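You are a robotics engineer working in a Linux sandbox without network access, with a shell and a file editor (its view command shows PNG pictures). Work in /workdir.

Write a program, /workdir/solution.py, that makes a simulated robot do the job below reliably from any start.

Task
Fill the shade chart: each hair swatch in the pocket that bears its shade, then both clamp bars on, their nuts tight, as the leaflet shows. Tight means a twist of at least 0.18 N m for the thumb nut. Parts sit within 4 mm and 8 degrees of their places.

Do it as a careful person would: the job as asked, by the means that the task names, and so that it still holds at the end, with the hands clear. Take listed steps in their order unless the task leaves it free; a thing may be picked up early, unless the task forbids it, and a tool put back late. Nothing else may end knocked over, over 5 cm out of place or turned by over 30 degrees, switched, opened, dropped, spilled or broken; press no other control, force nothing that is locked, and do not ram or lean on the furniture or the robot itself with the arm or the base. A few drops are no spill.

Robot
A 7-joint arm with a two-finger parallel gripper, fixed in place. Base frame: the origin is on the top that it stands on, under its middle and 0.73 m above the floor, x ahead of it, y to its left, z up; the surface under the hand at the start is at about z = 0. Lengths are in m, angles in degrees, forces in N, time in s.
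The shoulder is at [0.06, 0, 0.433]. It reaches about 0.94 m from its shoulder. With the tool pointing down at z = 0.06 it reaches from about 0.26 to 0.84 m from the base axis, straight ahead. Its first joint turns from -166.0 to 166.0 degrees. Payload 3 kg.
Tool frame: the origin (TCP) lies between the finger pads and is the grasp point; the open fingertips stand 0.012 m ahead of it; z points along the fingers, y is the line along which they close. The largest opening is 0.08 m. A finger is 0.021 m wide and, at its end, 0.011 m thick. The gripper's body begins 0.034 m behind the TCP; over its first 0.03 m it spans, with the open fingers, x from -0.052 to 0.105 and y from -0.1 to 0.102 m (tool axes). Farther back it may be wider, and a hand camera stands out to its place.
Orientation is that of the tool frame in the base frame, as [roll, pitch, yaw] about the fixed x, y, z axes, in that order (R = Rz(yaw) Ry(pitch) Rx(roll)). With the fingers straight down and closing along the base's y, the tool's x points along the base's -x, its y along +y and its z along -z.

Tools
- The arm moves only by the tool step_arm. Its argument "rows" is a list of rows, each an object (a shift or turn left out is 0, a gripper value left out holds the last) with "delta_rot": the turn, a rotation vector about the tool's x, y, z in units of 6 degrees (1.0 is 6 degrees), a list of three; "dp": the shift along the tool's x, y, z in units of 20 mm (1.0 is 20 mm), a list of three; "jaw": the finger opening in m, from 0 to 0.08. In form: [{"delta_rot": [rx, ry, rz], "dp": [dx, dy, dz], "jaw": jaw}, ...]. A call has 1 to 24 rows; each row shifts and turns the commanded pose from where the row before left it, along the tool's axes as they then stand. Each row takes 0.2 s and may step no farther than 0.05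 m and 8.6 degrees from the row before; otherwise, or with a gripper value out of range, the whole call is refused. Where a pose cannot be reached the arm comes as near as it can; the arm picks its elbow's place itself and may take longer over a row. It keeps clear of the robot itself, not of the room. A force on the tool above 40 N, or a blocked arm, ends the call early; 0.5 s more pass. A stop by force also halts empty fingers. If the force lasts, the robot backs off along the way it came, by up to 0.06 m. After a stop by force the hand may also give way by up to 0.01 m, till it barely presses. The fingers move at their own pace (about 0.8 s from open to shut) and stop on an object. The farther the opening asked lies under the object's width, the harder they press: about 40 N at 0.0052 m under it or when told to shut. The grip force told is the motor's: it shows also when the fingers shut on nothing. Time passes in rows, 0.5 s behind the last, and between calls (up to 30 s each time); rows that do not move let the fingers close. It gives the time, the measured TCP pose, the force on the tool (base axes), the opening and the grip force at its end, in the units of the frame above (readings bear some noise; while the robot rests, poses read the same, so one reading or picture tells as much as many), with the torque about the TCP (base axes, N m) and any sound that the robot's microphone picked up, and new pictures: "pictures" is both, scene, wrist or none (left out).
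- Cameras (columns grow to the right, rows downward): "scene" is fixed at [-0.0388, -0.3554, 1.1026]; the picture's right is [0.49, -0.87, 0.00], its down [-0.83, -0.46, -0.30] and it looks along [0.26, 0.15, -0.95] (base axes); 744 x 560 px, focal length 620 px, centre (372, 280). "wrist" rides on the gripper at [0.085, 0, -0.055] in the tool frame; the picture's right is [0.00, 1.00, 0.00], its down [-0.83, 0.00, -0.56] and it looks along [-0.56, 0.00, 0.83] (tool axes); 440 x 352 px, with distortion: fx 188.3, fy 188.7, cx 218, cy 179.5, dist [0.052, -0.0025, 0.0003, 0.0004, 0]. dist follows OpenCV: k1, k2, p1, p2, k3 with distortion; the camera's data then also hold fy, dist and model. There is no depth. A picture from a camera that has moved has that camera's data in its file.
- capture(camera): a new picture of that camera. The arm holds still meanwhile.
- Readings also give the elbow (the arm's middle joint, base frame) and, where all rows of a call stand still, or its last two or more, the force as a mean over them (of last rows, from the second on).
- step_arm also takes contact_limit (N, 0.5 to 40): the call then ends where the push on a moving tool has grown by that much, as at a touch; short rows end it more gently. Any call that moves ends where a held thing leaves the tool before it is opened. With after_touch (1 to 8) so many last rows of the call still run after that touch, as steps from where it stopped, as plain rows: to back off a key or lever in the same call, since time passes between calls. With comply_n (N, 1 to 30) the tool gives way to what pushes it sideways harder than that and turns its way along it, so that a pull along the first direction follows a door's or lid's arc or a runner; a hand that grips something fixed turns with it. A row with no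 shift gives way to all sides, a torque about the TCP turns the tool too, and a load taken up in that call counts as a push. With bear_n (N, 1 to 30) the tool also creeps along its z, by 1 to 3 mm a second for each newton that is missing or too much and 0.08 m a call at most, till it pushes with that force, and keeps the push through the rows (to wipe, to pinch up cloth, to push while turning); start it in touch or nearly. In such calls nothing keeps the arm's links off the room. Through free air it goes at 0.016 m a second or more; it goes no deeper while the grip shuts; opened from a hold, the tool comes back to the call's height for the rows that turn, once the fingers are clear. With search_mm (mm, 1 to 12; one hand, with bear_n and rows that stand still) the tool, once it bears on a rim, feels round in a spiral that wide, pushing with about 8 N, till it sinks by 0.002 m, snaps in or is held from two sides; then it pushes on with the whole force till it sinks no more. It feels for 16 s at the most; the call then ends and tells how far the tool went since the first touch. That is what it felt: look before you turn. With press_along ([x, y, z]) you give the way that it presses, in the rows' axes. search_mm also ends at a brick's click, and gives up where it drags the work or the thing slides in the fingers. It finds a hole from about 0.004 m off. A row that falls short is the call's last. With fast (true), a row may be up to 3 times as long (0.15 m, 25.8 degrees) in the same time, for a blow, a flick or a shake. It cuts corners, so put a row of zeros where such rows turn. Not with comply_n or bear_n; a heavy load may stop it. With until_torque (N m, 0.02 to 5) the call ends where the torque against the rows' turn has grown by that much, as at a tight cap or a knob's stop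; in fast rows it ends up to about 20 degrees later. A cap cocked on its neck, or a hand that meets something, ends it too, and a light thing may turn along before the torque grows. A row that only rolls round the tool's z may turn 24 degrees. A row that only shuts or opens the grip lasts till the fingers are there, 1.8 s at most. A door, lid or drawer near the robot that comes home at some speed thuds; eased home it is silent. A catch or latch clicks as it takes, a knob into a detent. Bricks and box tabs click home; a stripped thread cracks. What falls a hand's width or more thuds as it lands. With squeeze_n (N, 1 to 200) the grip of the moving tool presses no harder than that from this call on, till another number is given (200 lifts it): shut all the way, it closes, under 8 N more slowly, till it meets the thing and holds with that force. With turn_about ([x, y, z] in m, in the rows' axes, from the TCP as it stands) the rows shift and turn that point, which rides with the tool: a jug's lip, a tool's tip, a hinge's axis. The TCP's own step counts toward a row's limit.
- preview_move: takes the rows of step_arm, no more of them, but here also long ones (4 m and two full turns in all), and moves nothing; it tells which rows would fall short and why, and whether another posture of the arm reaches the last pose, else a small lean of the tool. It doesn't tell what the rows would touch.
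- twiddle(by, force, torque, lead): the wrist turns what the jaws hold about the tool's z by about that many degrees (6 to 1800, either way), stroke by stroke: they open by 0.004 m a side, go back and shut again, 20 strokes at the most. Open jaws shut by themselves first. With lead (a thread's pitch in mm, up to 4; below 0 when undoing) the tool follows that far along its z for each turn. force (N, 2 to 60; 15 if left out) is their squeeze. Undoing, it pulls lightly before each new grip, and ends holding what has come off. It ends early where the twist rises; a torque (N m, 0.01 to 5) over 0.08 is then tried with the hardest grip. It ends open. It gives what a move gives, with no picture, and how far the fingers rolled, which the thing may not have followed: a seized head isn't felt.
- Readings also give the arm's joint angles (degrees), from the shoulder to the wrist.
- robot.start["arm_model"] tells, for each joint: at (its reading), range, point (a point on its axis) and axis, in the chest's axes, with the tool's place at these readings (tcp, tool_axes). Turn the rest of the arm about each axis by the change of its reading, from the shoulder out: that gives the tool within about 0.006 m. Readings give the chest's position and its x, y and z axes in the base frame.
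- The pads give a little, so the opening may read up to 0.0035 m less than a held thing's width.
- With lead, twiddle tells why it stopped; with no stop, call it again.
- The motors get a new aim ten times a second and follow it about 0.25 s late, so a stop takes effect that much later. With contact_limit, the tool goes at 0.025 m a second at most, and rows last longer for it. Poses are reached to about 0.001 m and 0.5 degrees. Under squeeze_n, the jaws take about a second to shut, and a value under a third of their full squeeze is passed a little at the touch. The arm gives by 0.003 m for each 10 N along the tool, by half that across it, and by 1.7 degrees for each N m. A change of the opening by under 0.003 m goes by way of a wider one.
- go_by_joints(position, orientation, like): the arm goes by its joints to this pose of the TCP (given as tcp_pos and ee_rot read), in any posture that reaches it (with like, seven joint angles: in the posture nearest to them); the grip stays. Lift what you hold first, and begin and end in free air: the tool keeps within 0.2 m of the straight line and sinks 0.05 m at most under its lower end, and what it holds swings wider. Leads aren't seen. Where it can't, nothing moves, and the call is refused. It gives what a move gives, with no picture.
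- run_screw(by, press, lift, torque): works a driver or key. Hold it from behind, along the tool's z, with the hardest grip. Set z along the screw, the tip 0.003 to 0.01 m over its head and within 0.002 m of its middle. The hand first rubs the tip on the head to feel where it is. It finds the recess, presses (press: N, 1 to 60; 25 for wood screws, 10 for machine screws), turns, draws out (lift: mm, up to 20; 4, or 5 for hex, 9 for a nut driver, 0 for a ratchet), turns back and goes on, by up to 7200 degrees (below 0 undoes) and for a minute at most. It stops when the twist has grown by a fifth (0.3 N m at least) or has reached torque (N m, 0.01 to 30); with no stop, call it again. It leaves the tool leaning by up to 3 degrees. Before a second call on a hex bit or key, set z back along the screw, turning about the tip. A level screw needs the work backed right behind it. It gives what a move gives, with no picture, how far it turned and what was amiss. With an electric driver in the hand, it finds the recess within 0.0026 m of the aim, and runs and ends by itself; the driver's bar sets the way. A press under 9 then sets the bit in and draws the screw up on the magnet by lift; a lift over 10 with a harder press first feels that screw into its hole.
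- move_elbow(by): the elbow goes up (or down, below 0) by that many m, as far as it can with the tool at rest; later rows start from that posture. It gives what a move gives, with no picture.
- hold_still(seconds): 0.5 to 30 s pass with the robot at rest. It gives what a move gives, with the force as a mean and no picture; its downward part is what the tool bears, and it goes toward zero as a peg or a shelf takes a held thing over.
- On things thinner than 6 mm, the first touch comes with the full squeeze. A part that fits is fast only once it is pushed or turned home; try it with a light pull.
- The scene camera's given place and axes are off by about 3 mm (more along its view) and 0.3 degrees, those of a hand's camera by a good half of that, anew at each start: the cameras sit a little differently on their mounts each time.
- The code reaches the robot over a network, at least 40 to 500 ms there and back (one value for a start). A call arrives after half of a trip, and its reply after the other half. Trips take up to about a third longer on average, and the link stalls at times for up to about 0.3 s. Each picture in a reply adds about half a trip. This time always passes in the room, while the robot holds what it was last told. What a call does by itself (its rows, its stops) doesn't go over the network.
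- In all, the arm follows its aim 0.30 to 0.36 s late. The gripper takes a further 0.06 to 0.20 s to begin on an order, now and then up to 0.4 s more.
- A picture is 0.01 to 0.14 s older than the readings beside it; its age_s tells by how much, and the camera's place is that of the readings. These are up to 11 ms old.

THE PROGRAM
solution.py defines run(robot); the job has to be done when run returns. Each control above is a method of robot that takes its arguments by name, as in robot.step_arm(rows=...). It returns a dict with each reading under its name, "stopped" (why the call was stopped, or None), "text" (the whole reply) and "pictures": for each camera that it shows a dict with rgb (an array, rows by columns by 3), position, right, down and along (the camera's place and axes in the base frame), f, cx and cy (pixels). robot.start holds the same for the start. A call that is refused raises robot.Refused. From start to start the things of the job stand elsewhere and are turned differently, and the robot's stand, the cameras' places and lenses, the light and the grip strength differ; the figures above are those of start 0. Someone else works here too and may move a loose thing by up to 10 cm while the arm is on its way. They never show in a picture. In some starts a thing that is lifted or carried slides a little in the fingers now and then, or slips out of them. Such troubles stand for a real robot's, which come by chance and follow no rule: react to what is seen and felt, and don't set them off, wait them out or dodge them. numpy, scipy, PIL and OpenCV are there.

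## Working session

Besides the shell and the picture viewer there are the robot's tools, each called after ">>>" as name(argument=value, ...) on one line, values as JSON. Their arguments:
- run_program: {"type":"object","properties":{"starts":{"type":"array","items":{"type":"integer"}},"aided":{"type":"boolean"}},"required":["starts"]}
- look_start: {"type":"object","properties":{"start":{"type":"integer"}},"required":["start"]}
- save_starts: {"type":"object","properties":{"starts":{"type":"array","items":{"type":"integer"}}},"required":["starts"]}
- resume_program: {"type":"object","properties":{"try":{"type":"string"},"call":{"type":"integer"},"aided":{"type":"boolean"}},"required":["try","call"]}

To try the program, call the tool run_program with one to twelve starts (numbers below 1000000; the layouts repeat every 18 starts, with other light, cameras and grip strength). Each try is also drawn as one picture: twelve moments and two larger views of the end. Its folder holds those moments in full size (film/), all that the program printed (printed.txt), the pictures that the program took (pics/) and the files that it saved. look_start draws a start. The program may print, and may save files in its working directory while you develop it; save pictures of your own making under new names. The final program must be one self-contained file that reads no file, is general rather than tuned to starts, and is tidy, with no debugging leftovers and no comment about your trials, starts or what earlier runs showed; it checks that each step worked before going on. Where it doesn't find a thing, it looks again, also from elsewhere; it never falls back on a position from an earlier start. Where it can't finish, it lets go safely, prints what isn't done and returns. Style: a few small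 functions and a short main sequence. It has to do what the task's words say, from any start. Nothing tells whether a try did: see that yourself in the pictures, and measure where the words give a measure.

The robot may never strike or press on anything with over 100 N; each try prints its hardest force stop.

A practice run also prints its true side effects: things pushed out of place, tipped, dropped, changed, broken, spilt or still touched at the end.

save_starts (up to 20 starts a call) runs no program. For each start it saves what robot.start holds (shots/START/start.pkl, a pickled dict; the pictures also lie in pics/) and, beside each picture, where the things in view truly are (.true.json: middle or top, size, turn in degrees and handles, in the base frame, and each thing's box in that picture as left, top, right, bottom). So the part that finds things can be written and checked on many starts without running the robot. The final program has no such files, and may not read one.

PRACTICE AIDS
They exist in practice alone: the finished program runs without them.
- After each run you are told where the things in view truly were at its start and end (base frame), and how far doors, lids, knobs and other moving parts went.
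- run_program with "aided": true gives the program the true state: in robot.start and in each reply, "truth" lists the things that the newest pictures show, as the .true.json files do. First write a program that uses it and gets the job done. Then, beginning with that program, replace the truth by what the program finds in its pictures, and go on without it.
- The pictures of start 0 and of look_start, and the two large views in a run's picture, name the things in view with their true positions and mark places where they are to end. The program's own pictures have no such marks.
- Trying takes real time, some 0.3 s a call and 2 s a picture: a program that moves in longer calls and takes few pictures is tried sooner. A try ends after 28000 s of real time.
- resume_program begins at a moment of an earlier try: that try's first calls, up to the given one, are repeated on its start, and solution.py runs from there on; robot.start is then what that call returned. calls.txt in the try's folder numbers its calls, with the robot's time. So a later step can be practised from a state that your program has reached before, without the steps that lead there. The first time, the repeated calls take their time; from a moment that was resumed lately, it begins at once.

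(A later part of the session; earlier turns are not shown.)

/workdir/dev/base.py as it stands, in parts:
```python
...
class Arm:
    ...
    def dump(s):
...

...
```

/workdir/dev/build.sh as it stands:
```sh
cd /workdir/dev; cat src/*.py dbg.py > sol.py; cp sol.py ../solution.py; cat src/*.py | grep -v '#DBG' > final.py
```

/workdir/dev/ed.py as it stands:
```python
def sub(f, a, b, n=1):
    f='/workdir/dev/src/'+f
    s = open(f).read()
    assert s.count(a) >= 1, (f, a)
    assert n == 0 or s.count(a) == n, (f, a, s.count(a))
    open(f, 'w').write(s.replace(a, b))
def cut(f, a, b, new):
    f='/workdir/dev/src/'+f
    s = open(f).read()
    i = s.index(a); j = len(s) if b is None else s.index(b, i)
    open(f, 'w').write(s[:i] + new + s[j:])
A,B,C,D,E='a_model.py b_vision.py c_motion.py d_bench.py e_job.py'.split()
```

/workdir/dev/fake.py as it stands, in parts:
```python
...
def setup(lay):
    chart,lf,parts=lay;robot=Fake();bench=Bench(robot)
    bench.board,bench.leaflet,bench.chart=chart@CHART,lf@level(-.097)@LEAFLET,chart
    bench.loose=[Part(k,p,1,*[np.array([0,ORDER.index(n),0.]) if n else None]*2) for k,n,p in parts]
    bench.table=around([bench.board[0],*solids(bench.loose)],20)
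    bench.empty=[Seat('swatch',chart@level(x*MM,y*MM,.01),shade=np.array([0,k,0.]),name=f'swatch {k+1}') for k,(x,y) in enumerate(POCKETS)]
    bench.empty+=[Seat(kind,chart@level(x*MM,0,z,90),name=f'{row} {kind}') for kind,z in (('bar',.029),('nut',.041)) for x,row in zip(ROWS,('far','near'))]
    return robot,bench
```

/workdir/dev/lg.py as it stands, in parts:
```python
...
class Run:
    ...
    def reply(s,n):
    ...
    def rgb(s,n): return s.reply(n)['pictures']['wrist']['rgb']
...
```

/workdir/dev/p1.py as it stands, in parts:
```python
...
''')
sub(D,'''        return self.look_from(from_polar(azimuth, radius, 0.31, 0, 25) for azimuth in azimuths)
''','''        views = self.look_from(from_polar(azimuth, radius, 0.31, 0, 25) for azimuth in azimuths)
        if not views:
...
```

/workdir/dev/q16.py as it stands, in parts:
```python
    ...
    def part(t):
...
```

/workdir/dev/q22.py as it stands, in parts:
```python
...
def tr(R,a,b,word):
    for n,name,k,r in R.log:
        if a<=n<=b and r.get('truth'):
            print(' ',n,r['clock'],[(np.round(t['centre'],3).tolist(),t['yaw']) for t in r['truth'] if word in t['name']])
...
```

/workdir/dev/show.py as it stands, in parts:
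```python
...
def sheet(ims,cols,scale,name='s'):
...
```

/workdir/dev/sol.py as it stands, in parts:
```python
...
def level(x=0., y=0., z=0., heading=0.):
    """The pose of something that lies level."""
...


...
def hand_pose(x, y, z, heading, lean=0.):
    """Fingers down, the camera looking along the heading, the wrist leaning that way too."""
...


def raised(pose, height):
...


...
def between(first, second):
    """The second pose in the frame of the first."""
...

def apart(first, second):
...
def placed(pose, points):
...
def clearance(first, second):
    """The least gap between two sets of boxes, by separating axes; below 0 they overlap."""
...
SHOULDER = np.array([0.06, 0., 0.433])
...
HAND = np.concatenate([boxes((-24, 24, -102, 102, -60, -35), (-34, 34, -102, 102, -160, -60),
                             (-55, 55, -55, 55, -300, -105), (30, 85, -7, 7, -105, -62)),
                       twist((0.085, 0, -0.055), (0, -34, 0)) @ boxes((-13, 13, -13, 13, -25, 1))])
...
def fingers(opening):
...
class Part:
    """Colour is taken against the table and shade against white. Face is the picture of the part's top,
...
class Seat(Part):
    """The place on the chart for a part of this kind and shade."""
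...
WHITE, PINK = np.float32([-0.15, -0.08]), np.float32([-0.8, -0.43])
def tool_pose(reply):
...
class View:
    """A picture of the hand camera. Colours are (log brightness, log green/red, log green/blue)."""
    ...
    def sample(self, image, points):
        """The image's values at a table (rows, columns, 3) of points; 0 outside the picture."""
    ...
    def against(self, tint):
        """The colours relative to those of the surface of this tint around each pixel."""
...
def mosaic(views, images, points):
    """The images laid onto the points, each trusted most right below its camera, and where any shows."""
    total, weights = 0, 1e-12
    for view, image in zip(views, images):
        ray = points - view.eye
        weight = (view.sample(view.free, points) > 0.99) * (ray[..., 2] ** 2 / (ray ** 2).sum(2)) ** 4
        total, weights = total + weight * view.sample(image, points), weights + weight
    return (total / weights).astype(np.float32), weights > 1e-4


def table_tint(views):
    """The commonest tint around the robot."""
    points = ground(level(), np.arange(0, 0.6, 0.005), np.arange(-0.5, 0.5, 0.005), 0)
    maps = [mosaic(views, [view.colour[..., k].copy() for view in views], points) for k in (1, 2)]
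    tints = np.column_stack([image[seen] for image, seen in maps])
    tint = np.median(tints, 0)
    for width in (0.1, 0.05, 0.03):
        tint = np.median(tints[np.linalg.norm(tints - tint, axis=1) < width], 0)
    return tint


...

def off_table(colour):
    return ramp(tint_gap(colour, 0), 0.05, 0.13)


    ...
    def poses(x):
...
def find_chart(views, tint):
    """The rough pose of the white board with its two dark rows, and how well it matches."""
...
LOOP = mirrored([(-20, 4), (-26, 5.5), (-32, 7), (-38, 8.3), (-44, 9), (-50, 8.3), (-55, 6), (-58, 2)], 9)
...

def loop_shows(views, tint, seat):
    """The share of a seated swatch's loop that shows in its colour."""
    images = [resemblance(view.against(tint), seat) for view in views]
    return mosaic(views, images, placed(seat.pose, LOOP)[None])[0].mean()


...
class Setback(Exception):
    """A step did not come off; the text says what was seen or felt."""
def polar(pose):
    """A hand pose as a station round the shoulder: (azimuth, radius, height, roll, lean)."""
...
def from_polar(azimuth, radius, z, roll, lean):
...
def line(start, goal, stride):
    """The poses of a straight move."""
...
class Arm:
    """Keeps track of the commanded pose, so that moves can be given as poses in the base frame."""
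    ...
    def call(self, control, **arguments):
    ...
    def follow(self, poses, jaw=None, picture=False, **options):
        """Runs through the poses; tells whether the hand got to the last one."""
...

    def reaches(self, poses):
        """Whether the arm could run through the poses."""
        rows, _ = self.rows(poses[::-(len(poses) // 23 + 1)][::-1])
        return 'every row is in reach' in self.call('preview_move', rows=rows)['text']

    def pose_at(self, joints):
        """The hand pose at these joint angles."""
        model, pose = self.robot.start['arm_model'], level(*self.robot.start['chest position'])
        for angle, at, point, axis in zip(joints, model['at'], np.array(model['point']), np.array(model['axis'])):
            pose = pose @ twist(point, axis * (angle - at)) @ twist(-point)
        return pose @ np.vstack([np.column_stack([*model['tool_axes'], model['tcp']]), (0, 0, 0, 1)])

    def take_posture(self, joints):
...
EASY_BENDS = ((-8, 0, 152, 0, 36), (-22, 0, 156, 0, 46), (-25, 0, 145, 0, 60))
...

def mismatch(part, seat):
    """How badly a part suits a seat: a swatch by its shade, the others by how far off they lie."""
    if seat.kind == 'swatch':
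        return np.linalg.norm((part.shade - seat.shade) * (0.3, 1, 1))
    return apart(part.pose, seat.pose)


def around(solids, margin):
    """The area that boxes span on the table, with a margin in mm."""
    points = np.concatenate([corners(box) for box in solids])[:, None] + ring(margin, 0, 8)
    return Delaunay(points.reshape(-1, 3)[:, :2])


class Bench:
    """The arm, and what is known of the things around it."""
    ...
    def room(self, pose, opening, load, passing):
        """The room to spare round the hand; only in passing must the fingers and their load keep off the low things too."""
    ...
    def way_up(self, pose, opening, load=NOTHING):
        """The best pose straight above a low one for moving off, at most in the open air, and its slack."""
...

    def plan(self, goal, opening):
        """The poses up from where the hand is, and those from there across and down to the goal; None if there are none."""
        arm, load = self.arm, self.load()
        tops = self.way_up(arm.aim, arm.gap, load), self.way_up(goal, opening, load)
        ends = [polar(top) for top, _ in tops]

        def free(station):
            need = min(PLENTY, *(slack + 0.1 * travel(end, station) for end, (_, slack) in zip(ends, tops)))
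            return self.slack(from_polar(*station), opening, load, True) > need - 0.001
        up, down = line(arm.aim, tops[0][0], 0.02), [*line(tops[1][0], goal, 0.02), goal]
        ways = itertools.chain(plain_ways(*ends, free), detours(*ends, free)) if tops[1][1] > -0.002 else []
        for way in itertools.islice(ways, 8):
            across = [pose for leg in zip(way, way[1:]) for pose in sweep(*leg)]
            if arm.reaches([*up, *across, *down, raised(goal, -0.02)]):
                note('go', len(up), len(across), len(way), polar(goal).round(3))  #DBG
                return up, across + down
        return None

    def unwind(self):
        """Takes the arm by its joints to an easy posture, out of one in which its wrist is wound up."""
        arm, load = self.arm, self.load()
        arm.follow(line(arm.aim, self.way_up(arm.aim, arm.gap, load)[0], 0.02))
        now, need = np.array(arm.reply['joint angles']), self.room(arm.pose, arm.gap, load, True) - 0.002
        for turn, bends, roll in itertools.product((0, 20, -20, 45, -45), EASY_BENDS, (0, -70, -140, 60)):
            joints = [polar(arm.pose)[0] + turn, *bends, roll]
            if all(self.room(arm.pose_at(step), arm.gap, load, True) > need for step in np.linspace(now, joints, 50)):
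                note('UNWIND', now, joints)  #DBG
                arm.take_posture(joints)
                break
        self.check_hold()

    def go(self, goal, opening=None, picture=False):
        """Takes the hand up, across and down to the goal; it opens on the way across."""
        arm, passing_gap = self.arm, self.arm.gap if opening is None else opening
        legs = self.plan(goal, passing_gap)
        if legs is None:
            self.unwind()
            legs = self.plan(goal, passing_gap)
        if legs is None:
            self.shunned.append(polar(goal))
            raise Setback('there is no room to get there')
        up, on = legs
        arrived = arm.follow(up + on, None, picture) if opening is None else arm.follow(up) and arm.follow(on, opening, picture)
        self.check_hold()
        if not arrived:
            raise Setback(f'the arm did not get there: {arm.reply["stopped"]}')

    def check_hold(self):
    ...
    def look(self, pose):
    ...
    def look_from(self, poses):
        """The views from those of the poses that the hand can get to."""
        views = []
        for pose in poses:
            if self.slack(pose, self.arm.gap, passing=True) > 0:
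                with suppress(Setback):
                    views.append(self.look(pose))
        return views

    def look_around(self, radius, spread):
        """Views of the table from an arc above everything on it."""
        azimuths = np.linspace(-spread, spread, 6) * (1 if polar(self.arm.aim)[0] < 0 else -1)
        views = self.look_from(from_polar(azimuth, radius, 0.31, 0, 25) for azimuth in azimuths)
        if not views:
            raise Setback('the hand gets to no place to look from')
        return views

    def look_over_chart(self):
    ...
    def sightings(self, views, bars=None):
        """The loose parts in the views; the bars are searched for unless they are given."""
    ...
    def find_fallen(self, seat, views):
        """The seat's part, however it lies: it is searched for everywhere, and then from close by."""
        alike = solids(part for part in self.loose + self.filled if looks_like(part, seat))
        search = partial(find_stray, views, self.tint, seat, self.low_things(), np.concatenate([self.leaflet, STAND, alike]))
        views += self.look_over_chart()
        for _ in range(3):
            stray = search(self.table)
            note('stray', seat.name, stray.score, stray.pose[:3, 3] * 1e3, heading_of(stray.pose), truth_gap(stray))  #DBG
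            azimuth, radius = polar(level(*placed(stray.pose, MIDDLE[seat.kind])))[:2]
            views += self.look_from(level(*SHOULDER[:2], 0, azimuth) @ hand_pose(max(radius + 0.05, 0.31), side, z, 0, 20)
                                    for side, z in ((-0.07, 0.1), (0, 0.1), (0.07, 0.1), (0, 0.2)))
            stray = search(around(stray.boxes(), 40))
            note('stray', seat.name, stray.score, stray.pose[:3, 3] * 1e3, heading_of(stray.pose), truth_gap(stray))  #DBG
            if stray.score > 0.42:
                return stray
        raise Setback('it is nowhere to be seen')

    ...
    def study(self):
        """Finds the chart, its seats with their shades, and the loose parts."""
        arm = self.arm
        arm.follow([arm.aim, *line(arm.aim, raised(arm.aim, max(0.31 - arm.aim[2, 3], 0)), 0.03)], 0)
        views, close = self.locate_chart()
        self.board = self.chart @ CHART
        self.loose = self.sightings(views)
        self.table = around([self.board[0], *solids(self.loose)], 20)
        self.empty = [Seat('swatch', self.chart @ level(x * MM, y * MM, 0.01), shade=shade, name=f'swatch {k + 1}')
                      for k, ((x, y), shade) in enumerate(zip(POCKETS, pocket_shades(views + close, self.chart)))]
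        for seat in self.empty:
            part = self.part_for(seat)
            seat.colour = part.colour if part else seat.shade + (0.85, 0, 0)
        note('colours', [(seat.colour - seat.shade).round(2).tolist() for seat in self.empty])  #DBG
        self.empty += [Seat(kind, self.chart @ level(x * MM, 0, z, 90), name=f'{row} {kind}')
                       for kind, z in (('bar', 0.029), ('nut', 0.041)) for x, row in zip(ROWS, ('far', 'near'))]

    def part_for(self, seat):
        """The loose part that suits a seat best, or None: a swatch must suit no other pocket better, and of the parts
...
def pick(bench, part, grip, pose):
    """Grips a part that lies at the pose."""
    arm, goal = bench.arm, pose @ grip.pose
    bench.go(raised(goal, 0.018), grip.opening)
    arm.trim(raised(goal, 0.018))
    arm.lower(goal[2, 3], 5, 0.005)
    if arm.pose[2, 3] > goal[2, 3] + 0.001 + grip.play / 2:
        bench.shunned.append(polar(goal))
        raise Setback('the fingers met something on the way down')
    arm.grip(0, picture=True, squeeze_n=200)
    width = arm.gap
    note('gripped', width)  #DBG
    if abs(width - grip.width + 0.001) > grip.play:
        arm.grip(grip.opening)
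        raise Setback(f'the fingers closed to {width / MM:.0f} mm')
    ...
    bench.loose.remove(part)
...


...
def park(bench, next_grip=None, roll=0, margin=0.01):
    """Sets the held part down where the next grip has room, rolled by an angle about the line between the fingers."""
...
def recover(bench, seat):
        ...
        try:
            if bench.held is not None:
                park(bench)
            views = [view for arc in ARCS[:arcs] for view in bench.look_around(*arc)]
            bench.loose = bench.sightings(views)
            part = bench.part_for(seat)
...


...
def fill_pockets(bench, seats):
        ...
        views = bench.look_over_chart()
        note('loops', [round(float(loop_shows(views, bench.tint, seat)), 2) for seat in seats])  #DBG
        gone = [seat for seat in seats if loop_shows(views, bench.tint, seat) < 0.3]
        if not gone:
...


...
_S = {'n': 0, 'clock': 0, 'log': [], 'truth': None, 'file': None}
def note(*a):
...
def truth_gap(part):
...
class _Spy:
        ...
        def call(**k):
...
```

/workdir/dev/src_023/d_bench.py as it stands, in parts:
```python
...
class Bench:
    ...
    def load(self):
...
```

```bash
cd /workdir/dev; sed -i "s/and r.get('truth'):/and r.get('truth') and 'clock' in r and r.get('pictures'):/" q22.py; python q22.py | cut -c1-1100
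```

```text
25
  109 215.2 [([0.264, -0.536, 0.009], -83.0)]
  116 226.2 [([0.331, -0.521, 0.009], -82.0)]
  118 228.9 [([0.331, -0.521, 0.009], -82.0)]
  120 231.7 [([0.331, -0.521, 0.009], -82.0)]
  122 234.4 [([0.331, -0.521, 0.009], -82.0)]
32
  253 516.0 [([0.353, 0.172, 0.006], -8.0), ([0.28, -0.239, 0.006], -10.0)]
35
  55 116.5 [([0.327, -0.345, 0.009], -94.0)]
  61 129.1 [([0.419, -0.371, 0.009], -92.0)]
  65 138.2 [([0.419, -0.371, 0.009], -92.0)]
  67 140.9 [([0.419, -0.371, 0.009], -92.0)]
  69 143.6 [([0.419, -0.371, 0.009], -92.0)]
37
  219 501.9 [([0.528, 0.26, 0.009], -109.0)]
  225 512.4 [([0.476, 0.286, 0.009], -110.0)]
  228 520.5 [([0.476, 0.286, 0.009], -110.0)]
  230 523.9 [([0.476, 0.286, 0.009], -110.0)]
  232 527.4 [([0.476, 0.286, 0.009], -110.0)]
  234 530.8 [([0.476, 0.286, 0.009], -110.0)]
  236 534.3 [([0.476, 0.286, 0.009], -110.0)]
255 523.4 step_arm 24 {} [0.3539, 0.1729, 0.0853] [180.0, -30.1, -8.7] [0.6, 0.0, 0.2] [0.01, -0.01, 0.03] 0.028 0.1  []
256 525.2 step_arm 5 {} [0.3536, 0.1733, 0.0346] [-180.0, -30.1, -8.3] [0.6, 0.0, 0.2] [-0.01, 0.0, -0.02] 0.028 0.1  []
257 526.5 step_arm 2 {} [0.3537, 0.1734, 0.0359] [-180.0, -30.1, -8.3] [-0.4, 0.3, -0.1] [0.0, 0.02, -0.02] 0.028 0.1  []
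258 527.7 step_arm 2 {} [0.3544, 0.1727, 0.0357] [-180.0, -30.1, -8.3] [1.1, -0.2, 0.1] [0.02, -0.02, -0.02] 0.028 0.1  []
259 529.4 step_arm 4 {'contact_limit': 5} [0.3536, 0.1726, 0.0255] [179.8, -29.9, -8.2] [0.2, -0.4, 1.7] [0.0, 0.05, 0.02] 0.028 0.1 stopped in row 4: the force on the tool changed by as much a []
111 218.2 step_arm 7 {} [0.3031, -0.5306, 0.038] [-179.8, -19.9, -176.4] [0.2, 0.9, -0.5] [0.0, 0.02, 0.02] 0.0299 0.0  []
112 219.3 step_arm 2 {} [0.303, -0.5306, 0.0381] [-179.8, -19.9, -176.4] [-0.5, 0.2, 0.3] [-0.02, -0.01, 0.04] 0.0299 0.0  []
113 220.4 step_arm 2 {} [0.3031, -0.5315, 0.0381] [-179.8, -19.9, -176.4] [0.4, 0.0, -0.2] [-0.03, -0.01, -0.03] 0.0299 0.0  []
114 222.0 step_arm 4 {'contact_limit': 5} [0.3044, -0.5315, 0.0269] [-179.8, -19.9, -176.3] [0.4, 0.3, 0.4] [0.02, 0.01, -0.02] 0.0299 0.0 stopped in row 4: the force on the tool changed by as much a []
would fall short: row 22 (row 22: the arm would meet the robot's body; short by 0.01 m and 0.0 degrees; no clear posture reaches the last pose from here; it does with the tool turned by [-15.0, -2.0, 0.0] degrees about the base axes)
[ 73.82   0.3    0.03 171.28  -0.2 ][ 73.82   0.3    0.07 171.28  -0.2 ][ 73.65   0.31   0.09 167.49  -0.2 ][ 72.95   0.32   0.09 152.37  -0.21][ 72.27   0.33   0.09 137.22  -0.19][ 71.58   0.35   0.09 122.08  -0.16][ 70.88   0.36   0.09 106.95  -0.14][70.19  0.37  0.09 91.82 -0.1 ][69.5   0.38  0.09 76.68 -0.05][68.81  0.4   0.09 61.54 -0.01][68.6   0.4   0.09 57.   -0.01][68.07  0.39  0.09 45.66  0.02][67.39  0.38  0.09 30.51  0.04][66.68  0.36  0.09 15.4   0.05][65.99  0.35  0.09  0.26  0.04][ 65.3    0.34   0.09 -14.88   0.02][ 64.6    0.32   0.09 -30.01  -0.01][ 63.9    0.31   0.09 -45.13  -0.06][ 63.37   0.3    0.09 -56.47  -0.1 ][ 63.35   0.3    0.07 -57.25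  -0.1 ][ 63.35   0.3    0.04 -57.25  -0.1 ][ 63.33   0.3    0.02 -57.24  -0.1 ]
```

```bash
cd /workdir/dev; cat > q23.py <<'EOF'
from lg import *
from sol import *
R=Run('023_start32');B=R.bench;p=tool_pose(R.by[259][3]);print(R.by[259][3]['stopped'])
H=np.concatenate([HAND,fingers(.028)])
for dz in (0,-.003,-.008):
  q=raised(p,dz)
  r=sorted((round(clearance(q@h,b)*1e3,1),i,j) for i,h in enumerate(H) for j,b in enumerate(B['board']))[:4];print(dz,r)
print(between(B['chart'],p)[:3,3])
fs=list(R.files);print([n for n in fs if 250<n<285])
sheet([R.rgb(253).copy(),R.rgb(273).copy()],2,2,'s1')
EOF
python q23.py; sed -n '/===== far bar/,/===== far nut/p' ../runs/023_start32/log.txt | grep -v "\] go" | cut -c1-140
```

```text
stopped in row 4: the force on the tool changed by as much as was asked; the commanded pose now lies on the row's line, as far along as the tool got
0 [(np.float64(7.4), 7, 1), (np.float64(8.9), 7, 0), (np.float64(13.8), 8, 0), (np.float64(17.7), 1, 14)]
-0.003 [(np.float64(5.9), 7, 1), (np.float64(8.9), 7, 0), (np.float64(10.8), 8, 0), (np.float64(14.7), 1, 14)]
-0.008 [(np.float64(3.4), 7, 1), (np.float64(5.8), 8, 0), (np.float64(8.8), 7, 0), (np.float64(9.7), 1, 14)]
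[0.01 0.2  0.03]
[253, 261, 263, 265, 267, 269, 271, 273, 280, 282, 284]
[ 251  504.0] ===== far bar
[ 253  516.0] seen bar [353.68 172.89] -8.1 0.9059 ('clamp bar', array([0.6, 1. ]), np.float64(-0.1))
[ 253  516.0] grip 2 30.0 0.0 0.028
[ 259  529.4] SETBACK far bar the fingers met something on the way down
[ 271  550.1] ===== near bar
[ 273  562.5] seen bar [353.47 172.52] -8.1 0.9693 ('clamp bar', array([0.4, 0.6]), np.float64(-0.1))
[ 273  562.5] grip 10 30.0 0.06 0.028
[ 280  577.6] gripped 0.0151
[ 280  577.6] slide -0.1 ('clamp bar', array([-0.4,  0.1]), np.float64(-179.9))
[ 282  580.7] SETBACK near bar it has slipped out of the fingers
[ 295  602.1] ===== far bar
[ 297  614.2] seen bar [348.66 177.73] -8.75 0.9401 ('clamp bar', array([ 0.7, -0.2]), np.float64(0.2))
[ 297  614.2] grip 8 10.0 0.06 0.028
[ 303  624.5] gripped 0.0148
[ 303  624.5] slide 0.9 ('clamp bar', array([ 0.3, -0.2]), np.float64(0.1))
[ 305  630.1] carried 0.0148 0.4778 0.5677
[ 307  635.8] lowered [ 0.78 -0.73 -0.4 ] [-2.9, -0.6, 13.3]
[ 310  642.3] ends [[1.0, 0.0], [1.0, 0.0]]
[ 310  642.3] ===== near bar
[ 313  647.3] seen bar [ 279.87 -239.01] -10.25 0.99 ('clamp bar', array([-0.1, -0. ]), np.float64(-0.2))
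[ 313  647.3] grip 13 20.0 0.09 0.028
[ 319  657.1] gripped 0.0154
[ 319  657.1] slide -0.0 ('clamp bar', array([ 0.3, -0.2]), np.float64(-0.4))
[ 321  662.6] carried 0.0154 0.8317 0.8759
[ 324  669.7] lowered [-0.6  -0.41 -0.  ] [-0.2, 0.8, 1.5]
[ 327  675.9] ends [[1.0, 0.0], [1.0, 0.0]]
[ 327  675.9] ===== far nut
```

```bash
cd /workdir/dev; cat > q24.py <<'EOF'
import pickle,glob,re,collections
C=collections.Counter();ex={}
for f in glob.glob('../runs/02[0-3]_*/log.pkl')+glob.glob('../runs/019_*/log.pkl'):
    for n,name,k,r in pickle.load(open(f,'rb'))['log']:
        if name=='preview_move' and 'every row is in reach' not in r['text']:
            t=re.sub(r'-?[\d.]+,? ?','',r['text'].split('(',1)[-1]);t=re.sub(r'\[.*?\]','[]',t);C[t]+=1;ex.setdefault(t,set()).add(f.split('/')[2])
        if name=='go_by_joints': C['GBJ '+str(r['stopped'])]+=1;ex.setdefault('GBJ '+str(r['stopped']),set()).add(f.split('/')[2])
for t,c in C.most_common(): print(c,t[:260],sorted(ex[t])[:4])
EOF
python q24.py
```

```text
3280 row : the arm would meet the robot's body; short by m and degrees; no clear posture reaches the last pose from here; it does with the tool turned by [] degrees about the base axes) ['020_start20', '022_start18', '022_start19', '022_start20']
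425 row : joint at its end (is at the shoulder); short by m and degrees; another posture of the arm reaches the last pose) ['020_start18', '020_start28']
406 row : the arm is stretched; short by m and degrees; no clear posture reaches the last pose from here) ['020_start20', '022_start18', '022_start19', '022_start20']
183 GBJ None ['022_start18', '022_start19', '022_start20', '022_start21']
```

```bash
cd /workdir/dev; cat > p4.py <<'EOF'
from ed import *
cut(C,"    def reaches(","    def pose_at(",'''    def preview(self, poses):
        """What the robot says of a run through the poses."""
        rows, _ = self.rows(poses[::-(len(poses) // 23 + 1)][::-1])
        return self.call('preview_move', rows=rows)['text']

''')
sub(D,'''            if arm.reaches([*up, *across, *down, raised(goal, -0.02)]):
                note('go', len(up), len(across), len(way), polar(goal).round(3))  #DBG
                return up, across + down
        return None
''','''            verdict = arm.preview([*up, *across, *down, raised(goal, -0.02)])
            if 'every row is in reach' in verdict:
                note('go', len(up), len(across), len(way), polar(goal).round(3))  #DBG
                return up, across + down
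            if 'no clear posture' in verdict:
                raise self.shun(goal, 'the arm cannot reach there')
        return None
''')
sub(D,'''    def plan(self, goal, opening):''','''    def shun(self, pose, reason):
        """Marks a hand pose at which a step has failed, and gives the setback."""
        self.shunned.append(polar(pose))
        return Setback(reason)

    def plan(self, goal, opening):''')
sub(D,'''            self.shunned.append(polar(goal))
            raise Setback('there is no room to get there')''','''            raise self.shun(goal, 'there is no room to get there')''')
sub(E,'''        bench.shunned.append(polar(goal))
        raise Setback('the fingers met something on the way down')''','''        raise bench.shun(goal, 'the fingers met something on the way down')''')
cut(D,"    def unwind(","    def go(",'''    def unwind(self):
        """Takes the arm by its joints to an easy posture, out of one in which its wrist is wound up."""
        arm, load = self.arm, self.load()
        arm.follow(line(arm.aim, self.way_up(arm.aim, arm.gap, load)[0], 0.02))
        now, need = np.array(arm.reply['joint angles']), self.room(arm.pose, arm.gap, load, True) - 0.002
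        postures = ([polar(arm.pose)[0] + turn, *bends, roll]
                    for turn, bends, roll in itertools.product((0, 20, -20, 45, -45), EASY_BENDS, (0, -70, -140, 60)))
        clear = (joints for joints in postures
                 if all(self.room(arm.pose_at(step), arm.gap, load, True) > need for step in np.linspace(now, joints, 50)))
        for joints in itertools.islice(clear, 8):
            with suppress(Setback):
                note('UNWIND', now, joints)  #DBG
                arm.take_posture(joints)
                break
        self.check_hold()

''')
sub(E,'''        try:
            if bench.held is not None:
                park(bench)
            views = [view''','''        try:
            if arcs > 2:
                bench.unwind()
            if bench.held is not None:
                park(bench)
            views = [view''')
sub(D,"seat.shade + (0.85, 0, 0)\n        note('colours', [(seat.colour - seat.shade).round(2).tolist() for seat in self.empty])  #DBG","seat.shade + (0.65, 0, 0)")
EOF
python p4.py; sh build.sh
cat > q25.py <<'EOF'
from lg import *
from sol import *
import re
out=[]
for name in sys.argv[2:]:
    R=Run(name);B=R.bench;fs=list(R.files);L=open(R.dir+'/log.txt').read().split('\n')
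    b=Bench.__new__(Bench);b.__dict__.update(B);b.filled=[]
    view=lambda n:View(R.reply(n),B['mount'])
    seats={s['name']:s for s in B['filled']};near={}
    for l in L:
        if '=====' in l: cur=l.split('===== ')[1]
        if 'seen swatch' in l: near[cur]=(int(l[1:5]),np.array(l.split('[')[2].split(']')[0].split(),float)/1e3)
        if 'loops' in l: nl=int(l[1:5])
    pos=[view(n) for n in [n for n in fs if n<=nl][-6:]];neg=[view(n) for n in fs[6:12]]
    for k in range(12):
        s=seats[f'swatch {k+1}'];n,xy=near[s['name']]
        p=min((p for p in b.sightings([view(n)],[]) if p.kind=='swatch'),key=lambda p:np.linalg.norm(p.pose[:2,3]-xy))
        pts=placed(s['pose'],LOOP)[None]
        smp=lambda V:np.dstack([mosaic(V,[v.against(b.tint)[...,c].copy() for v in V],pts)[0] for c in range(3)])[0]
        out.append((name,k,s['colour'],p.colour,[loop_shows(V,b.tint,Part('swatch',s['pose'],colour=c)) for c in (s['colour'],p.colour) for V in (pos,neg)],smp(pos),smp(neg)))
pickle.dump(out,open(sys.argv[1],'wb'))
EOF
python q25.py l1.pkl 023_start18 023_start25 023_start27 023_start29 023_start30 023_start31 & python q25.py l2.pkl 023_start32 023_start33 023_start35 023_start37 023_start38; wait; python - <<'EOF'
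import pickle,numpy as np
np.set_printoptions(suppress=True,precision=2,linewidth=200)
D=pickle.load(open('/workdir/dev/l1.pkl','rb'))+pickle.load(open('/workdir/dev/l2.pkl','rb'))
for k in range(12):
    d=[x for x in D if x[1]==k];S=np.array([x[4] for x in d])
    print(k,'far: pos min %.2f neg max %.2f | close: %.2f %.2f'%(S[:,0].min(),S[:,1].max(),S[:,2].min(),S[:,3].max()),np.mean([x[2] for x in d],0),np.mean([x[3] for x in d],0),np.mean([np.median(x[5],0) for x in d],0),np.mean([np.median(x[6],0) for x in d],0))
EOF
```

```text
Traceback (most recent call last):
  File "/workdir/dev/q25.py", line 17, in <module>
    p=min((p for p in b.sightings([view(n)],[]) if p.kind=='swatch'),key=lambda p:np.linalg.norm(p.pose[:2,3]-xy))
                                   ~~~~^^^
  File "/workdir/dev/q25.py", line 8, in <lambda>
    view=lambda n:View(R.reply(n),B['mount'])
                  ~~~~^^^^^^^^^^^^^^^^^^^^^^^
  File "/workdir/dev/sol.py", line 206, in __init__
    self.lens = lens = reply['pictures']['wrist']
                       ~~~~~~~~~~~~~~~~~^^^^^^^^^
KeyError: 'wrist'
Traceback (most recent call last):
  File "/workdir/dev/q25.py", line 17, in <module>
    p=min((p for p in b.sightings([view(n)],[]) if p.kind=='swatch'),key=lambda p:np.linalg.norm(p.pose[:2,3]-xy))
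                                   ~~~~^^^
  File "/workdir/dev/q25.py", line 8, in <lambda>
    view=lambda n:View(R.reply(n),B['mount'])
                  ~~~~^^^^^^^^^^^^^^^^^^^^^^^
  File "/workdir/dev/sol.py", line 206, in __init__
    self.lens = lens = reply['pictures']['wrist']
                       ~~~~~~~~~~~~~~~~~^^^^^^^^^
KeyError: 'wrist'
Traceback (most recent call last):
  File "<stdin>", line 3, in <module>
FileNotFoundError: [Errno 2] No such file or directory: '/workdir/dev/l1.pkl'
```

```bash
cd /workdir/dev; sed -i 's/b.sightings(\[view(n)\],\[\])/b.sightings([view(max(m for m in fs if m<=n))],[])/' q25.py; cat > q26.py <<'EOF'
import pickle,numpy as np
np.set_printoptions(suppress=True,precision=2,linewidth=200)
D=pickle.load(open('/workdir/dev/l1.pkl','rb'))+pickle.load(open('/workdir/dev/l2.pkl','rb'))
for k in range(12):
    d=[x for x in D if x[1]==k];S=np.array([x[4] for x in d])
    print(k,'far: pos min %.2f neg max %.2f | close: %.2f %.2f'%(S[:,0].min(),S[:,1].max(),S[:,2].min(),S[:,3].max()),np.mean([x[2] for x in d],0),np.mean([x[3] for x in d],0),np.mean([np.median(x[5],0) for x in d],0),np.mean([np.median(x[6],0) for x in d],0))
EOF
python q25.py l1.pkl 023_start18 023_start25 023_start27 023_start29 023_start30 023_start31 & python q25.py l2.pkl 023_start32 023_start33 023_start35 023_start37 023_start38; wait; python q26.py
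```

```text
0 far: pos min 0.48 neg max 0.00 | close: 0.49 0.05 [-0.9  -0.13 -0.08] [-0.58 -0.15 -0.1 ] [-0.79 -0.19 -0.09] [ 0.43 -0.19 -0.05]
1 far: pos min 0.66 neg max 0.12 | close: 0.52 0.18 [-0.76 -0.29  0.01] [-0.53 -0.34  0.01] [-0.92 -0.36  0.02] [ 0.17 -0.19 -0.04]
2 far: pos min 0.93 neg max 0.00 | close: 0.84 0.00 [-0.3  -0.4   0.37] [-0.15 -0.45  0.49] [-0.33 -0.43  0.4 ] [ 0.3  -0.18 -0.05]
3 far: pos min 0.90 neg max 0.37 | close: 0.74 0.27 [ 0.08 -0.2   0.11] [ 0.34 -0.21  0.14] [ 0.1  -0.22  0.14] [ 0.38 -0.18 -0.05]
4 far: pos min 0.88 neg max 0.29 | close: 0.80 0.48 [-0.19 -0.12 -0.13] [-0.08 -0.13 -0.13] [-0.26 -0.17 -0.12] [ 0.32 -0.18 -0.05]
5 far: pos min 0.88 neg max 0.00 | close: 0.67 0.00 [-0.42 -0.77  0.31] [-0.37 -0.89  0.39] [-0.45 -0.77  0.28] [ 0.48 -0.18 -0.05]
6 far: pos min 0.40 neg max 0.00 | close: 0.82 0.00 [-0.67 -0.89 -0.09] [-0.51 -1.1  -0.15] [-0.48 -1.06 -0.11] [ 0.58 -0.18 -0.05]
7 far: pos min 0.85 neg max 0.00 | close: 0.87 0.00 [-0.09 -0.74 -0.43] [ 0.14 -0.82 -0.48] [ 0.22 -0.77 -0.42] [ 0.53 -0.18 -0.05]
8 far: pos min 0.34 neg max 0.00 | close: 0.86 0.00 [-0.45 -0.42 -0.67] [-0.25 -0.48 -0.76] [-0.27 -0.5  -0.73] [ 0.58 -0.18 -0.05]
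9 far: pos min 0.79 neg max 0.00 | close: 0.67 0.00 [-0.6   0.18 -0.68] [-0.46  0.19 -0.76] [-0.34  0.08 -0.66] [ 0.58 -0.18 -0.05]
10 far: pos min 0.83 neg max 0.00 | close: 0.35 0.00 [-0.36  0.69 -0.11] [-0.24  0.93 -0.13] [-0.02  0.65 -0.1 ] [ 0.62 -0.17 -0.06]
11 far: pos min 0.78 neg max 0.00 | close: 0.79 0.00 [-0.39  0.2   0.58] [-0.27  0.25  0.79] [-0.45  0.18  0.66] [ 0.53 -0.17 -0.06]
```

```bash
cd /workdir/dev; python - <<'EOF'
import pickle,numpy as np
D=pickle.load(open('l1.pkl','rb'))+pickle.load(open('l2.pkl','rb'))
W=np.array([.5,-.15,-.08]);g=lambda a,b:np.linalg.norm((a-b)*(.3,1,1))
r=lambda x,i:g(np.median(x[i],0),x[2])/(g(np.median(x[i],0),x[2])+g(np.median(x[i],0),W))
print([round(max(r(x,5) for x in D if x[1]==k),2) for k in range(12)]);print([round(min(r(x,6) for x in D if x[1]==k),2) for k in range(12)])
EOF
```

```text
[np.float64(0.23), np.float64(0.24), np.float64(0.14), np.float64(0.2), np.float64(0.23), np.float64(0.15), np.float64(0.23), np.float64(0.17), np.float64(0.24), np.float64(0.23), np.float64(0.17), np.float64(0.16)]
[np.float64(0.82), np.float64(0.66), np.float64(0.84), np.float64(0.65), np.float64(0.61), np.float64(0.91), np.float64(0.92), np.float64(0.91), np.float64(0.92), np.float64(0.93), np.float64(0.93), np.float64(0.94)]
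```

```bash
cd /workdir/dev; cat > p5.py <<'EOF'
from ed import *
cut(B,"def loop_shows(",None,'''def loop_shows(views, tint, seat):
    """Whether a swatch's loop shows at its seat rather than the bare board."""
    seen = np.median(mosaic(views, [view.against(tint) for view in views], placed(seat.pose, LOOP)[None])[0][0], 0)
    return colour_gap(seen, seat.colour) < colour_gap(seen, (0.5, *WHITE))
''')
sub(B,"total, weights = total + weight * view.sample(image, points), weights + weight\n    return (total / weights).astype(np.float32), weights > 1e-4","total, weights = total + weight.T * view.sample(image, points).T, weights + weight\n    return (total / weights.T).T.astype(np.float32), weights > 1e-4")
sub(B,'''    maps = [mosaic(views, [view.colour[..., k].copy() for view in views], points) for k in (1, 2)]
    tints = np.column_stack([image[seen] for image, seen in maps])
''','''    image, seen = mosaic(views, [view.colour for view in views], points)
    tints = image[seen][:, 1:]
''')
sub(B,"def off_table(",'''def colour_gap(first, second):
    """Brightness counts for less than tint, since shadows change it."""
    return np.linalg.norm((first - np.float32(second)) * (0.3, 1, 1))


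def off_table(''')
cut(D,"def mismatch(","def around(",'''def mismatch(part, seat):
    """How badly a part suits a seat: a swatch by its shade, the others by how far off they lie."""
    return colour_gap(part.shade, seat.shade) if seat.kind == 'swatch' else apart(part.pose, seat.pose)


''')
sub(E,"        note('loops', [round(float(loop_shows(views, bench.tint, seat)), 2) for seat in seats])  #DBG\n","")
sub(E,"if loop_shows(views, bench.tint, seat) < 0.3]","if not loop_shows(views, bench.tint, seat)]\n        note('gone', [seat.name for seat in gone])  #DBG")
sub(D,'''        views = self.look_from(from_polar(azimuth, radius, 0.31, 0, 25) for azimuth in azimuths)
        if not views:
            raise Setback('the hand gets to no place to look from')
        return views
''','''        return self.look_from(from_polar(azimuth, radius, 0.31, 0, 25) for azimuth in azimuths)
''')
sub(D,'''                    views.append(self.look(pose))
        return views''','''                    views.append(self.look(pose))
        if not views:
            raise Setback('the hand gets to no place to look from')
        return views''')
sub(D,'''            views += self.look_from(level(*SHOULDER[:2], 0, azimuth) @ hand_pose(max(radius + 0.05, 0.31), side, z, 0, 20)
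                                    for side, z in ((-0.07, 0.1), (0, 0.1), (0.07, 0.1), (0, 0.2)))
''','''            with suppress(Setback):
                views += self.look_from(level(*SHOULDER[:2], 0, azimuth) @ hand_pose(max(radius + 0.05, 0.31), side, z, 0, 20)
                                        for side, z in ((-0.07, 0.1), (0, 0.1), (0.07, 0.1), (0, 0.2)))
''')
EOF
python p5.py; sh build.sh
cat > x12.py <<'EOF'


# stress harness: parts are let go on the way, to try the recovery
print_ = print
def print(*a, **k):
    if 'file' in k: print_(*a, **k)
_call = Arm.call
def call(self, control, **k):
    rng = _S.get('rng')
    if _S.get('drop') and control == 'step_arm' and len(k['rows']) >= 11:
        rows = k['rows']; i = int(rng.integers(max(5, len(rows) * .45), len(rows) - 4))
        rows[i]['jaw'] = min(self.gap + .012, .08); rows[i + 2]['jaw'] = 0; _S['drop'] = False
        note('DROP', i, len(rows))
    return _call(self, control, **k)
Arm.call = call
_insert = insert
def insert(bench, seat, grip):
    rng = _S.setdefault('rng', np.random.default_rng(int(abs(bench.chart[0, 3]) * 1e7)))
    _S['drop'] = seat.setbacks == 0 and rng.random() < {'swatch': .3, 'bar': .5, 'nut': .5}[seat.kind]
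    try: _insert(bench, seat, grip)
    finally: _S['drop'] = False
_recover = recover
def recover(bench, seat):
    note('RECOVER', seat.name, seat.setbacks)
    if _S['clock'] > 2600 or time.time() - _S.setdefault('t0', time.time()) > 4200: raise KeyError('time')
    if seat.setbacks > 3: raise KeyError('stuck')
    _recover(bench, seat)
    note('RECOVERED', seat.name, bench.part_for(seat) and (bench.part_for(seat).quarters, truth_gap(bench.part_for(seat))))
def tighten(bench, seat): pass
EOF
cat sol.py x12.py > ../solution.py; python - <<'EOF'
import sys;sys.path.insert(0,'/workdir/dev')
from lg import *
from sol import *
R=Run('023_start31');B=R.bench;fs=list(R.files);V=[View(R.reply(n),B['mount']) for n in fs[:12]]
print(table_tint(V[:6]),B['tint'],[bool(loop_shows(V[6:],B['tint'],Seat(**s))) for s in B['filled'][:12]],find_chart(V[:6],B['tint'])[0])
EOF
```

```text
[0.06 0.19] [0.06 0.19] [False, False, False, False, False, False, False, False, False, False, False, False] 0.84668636
```

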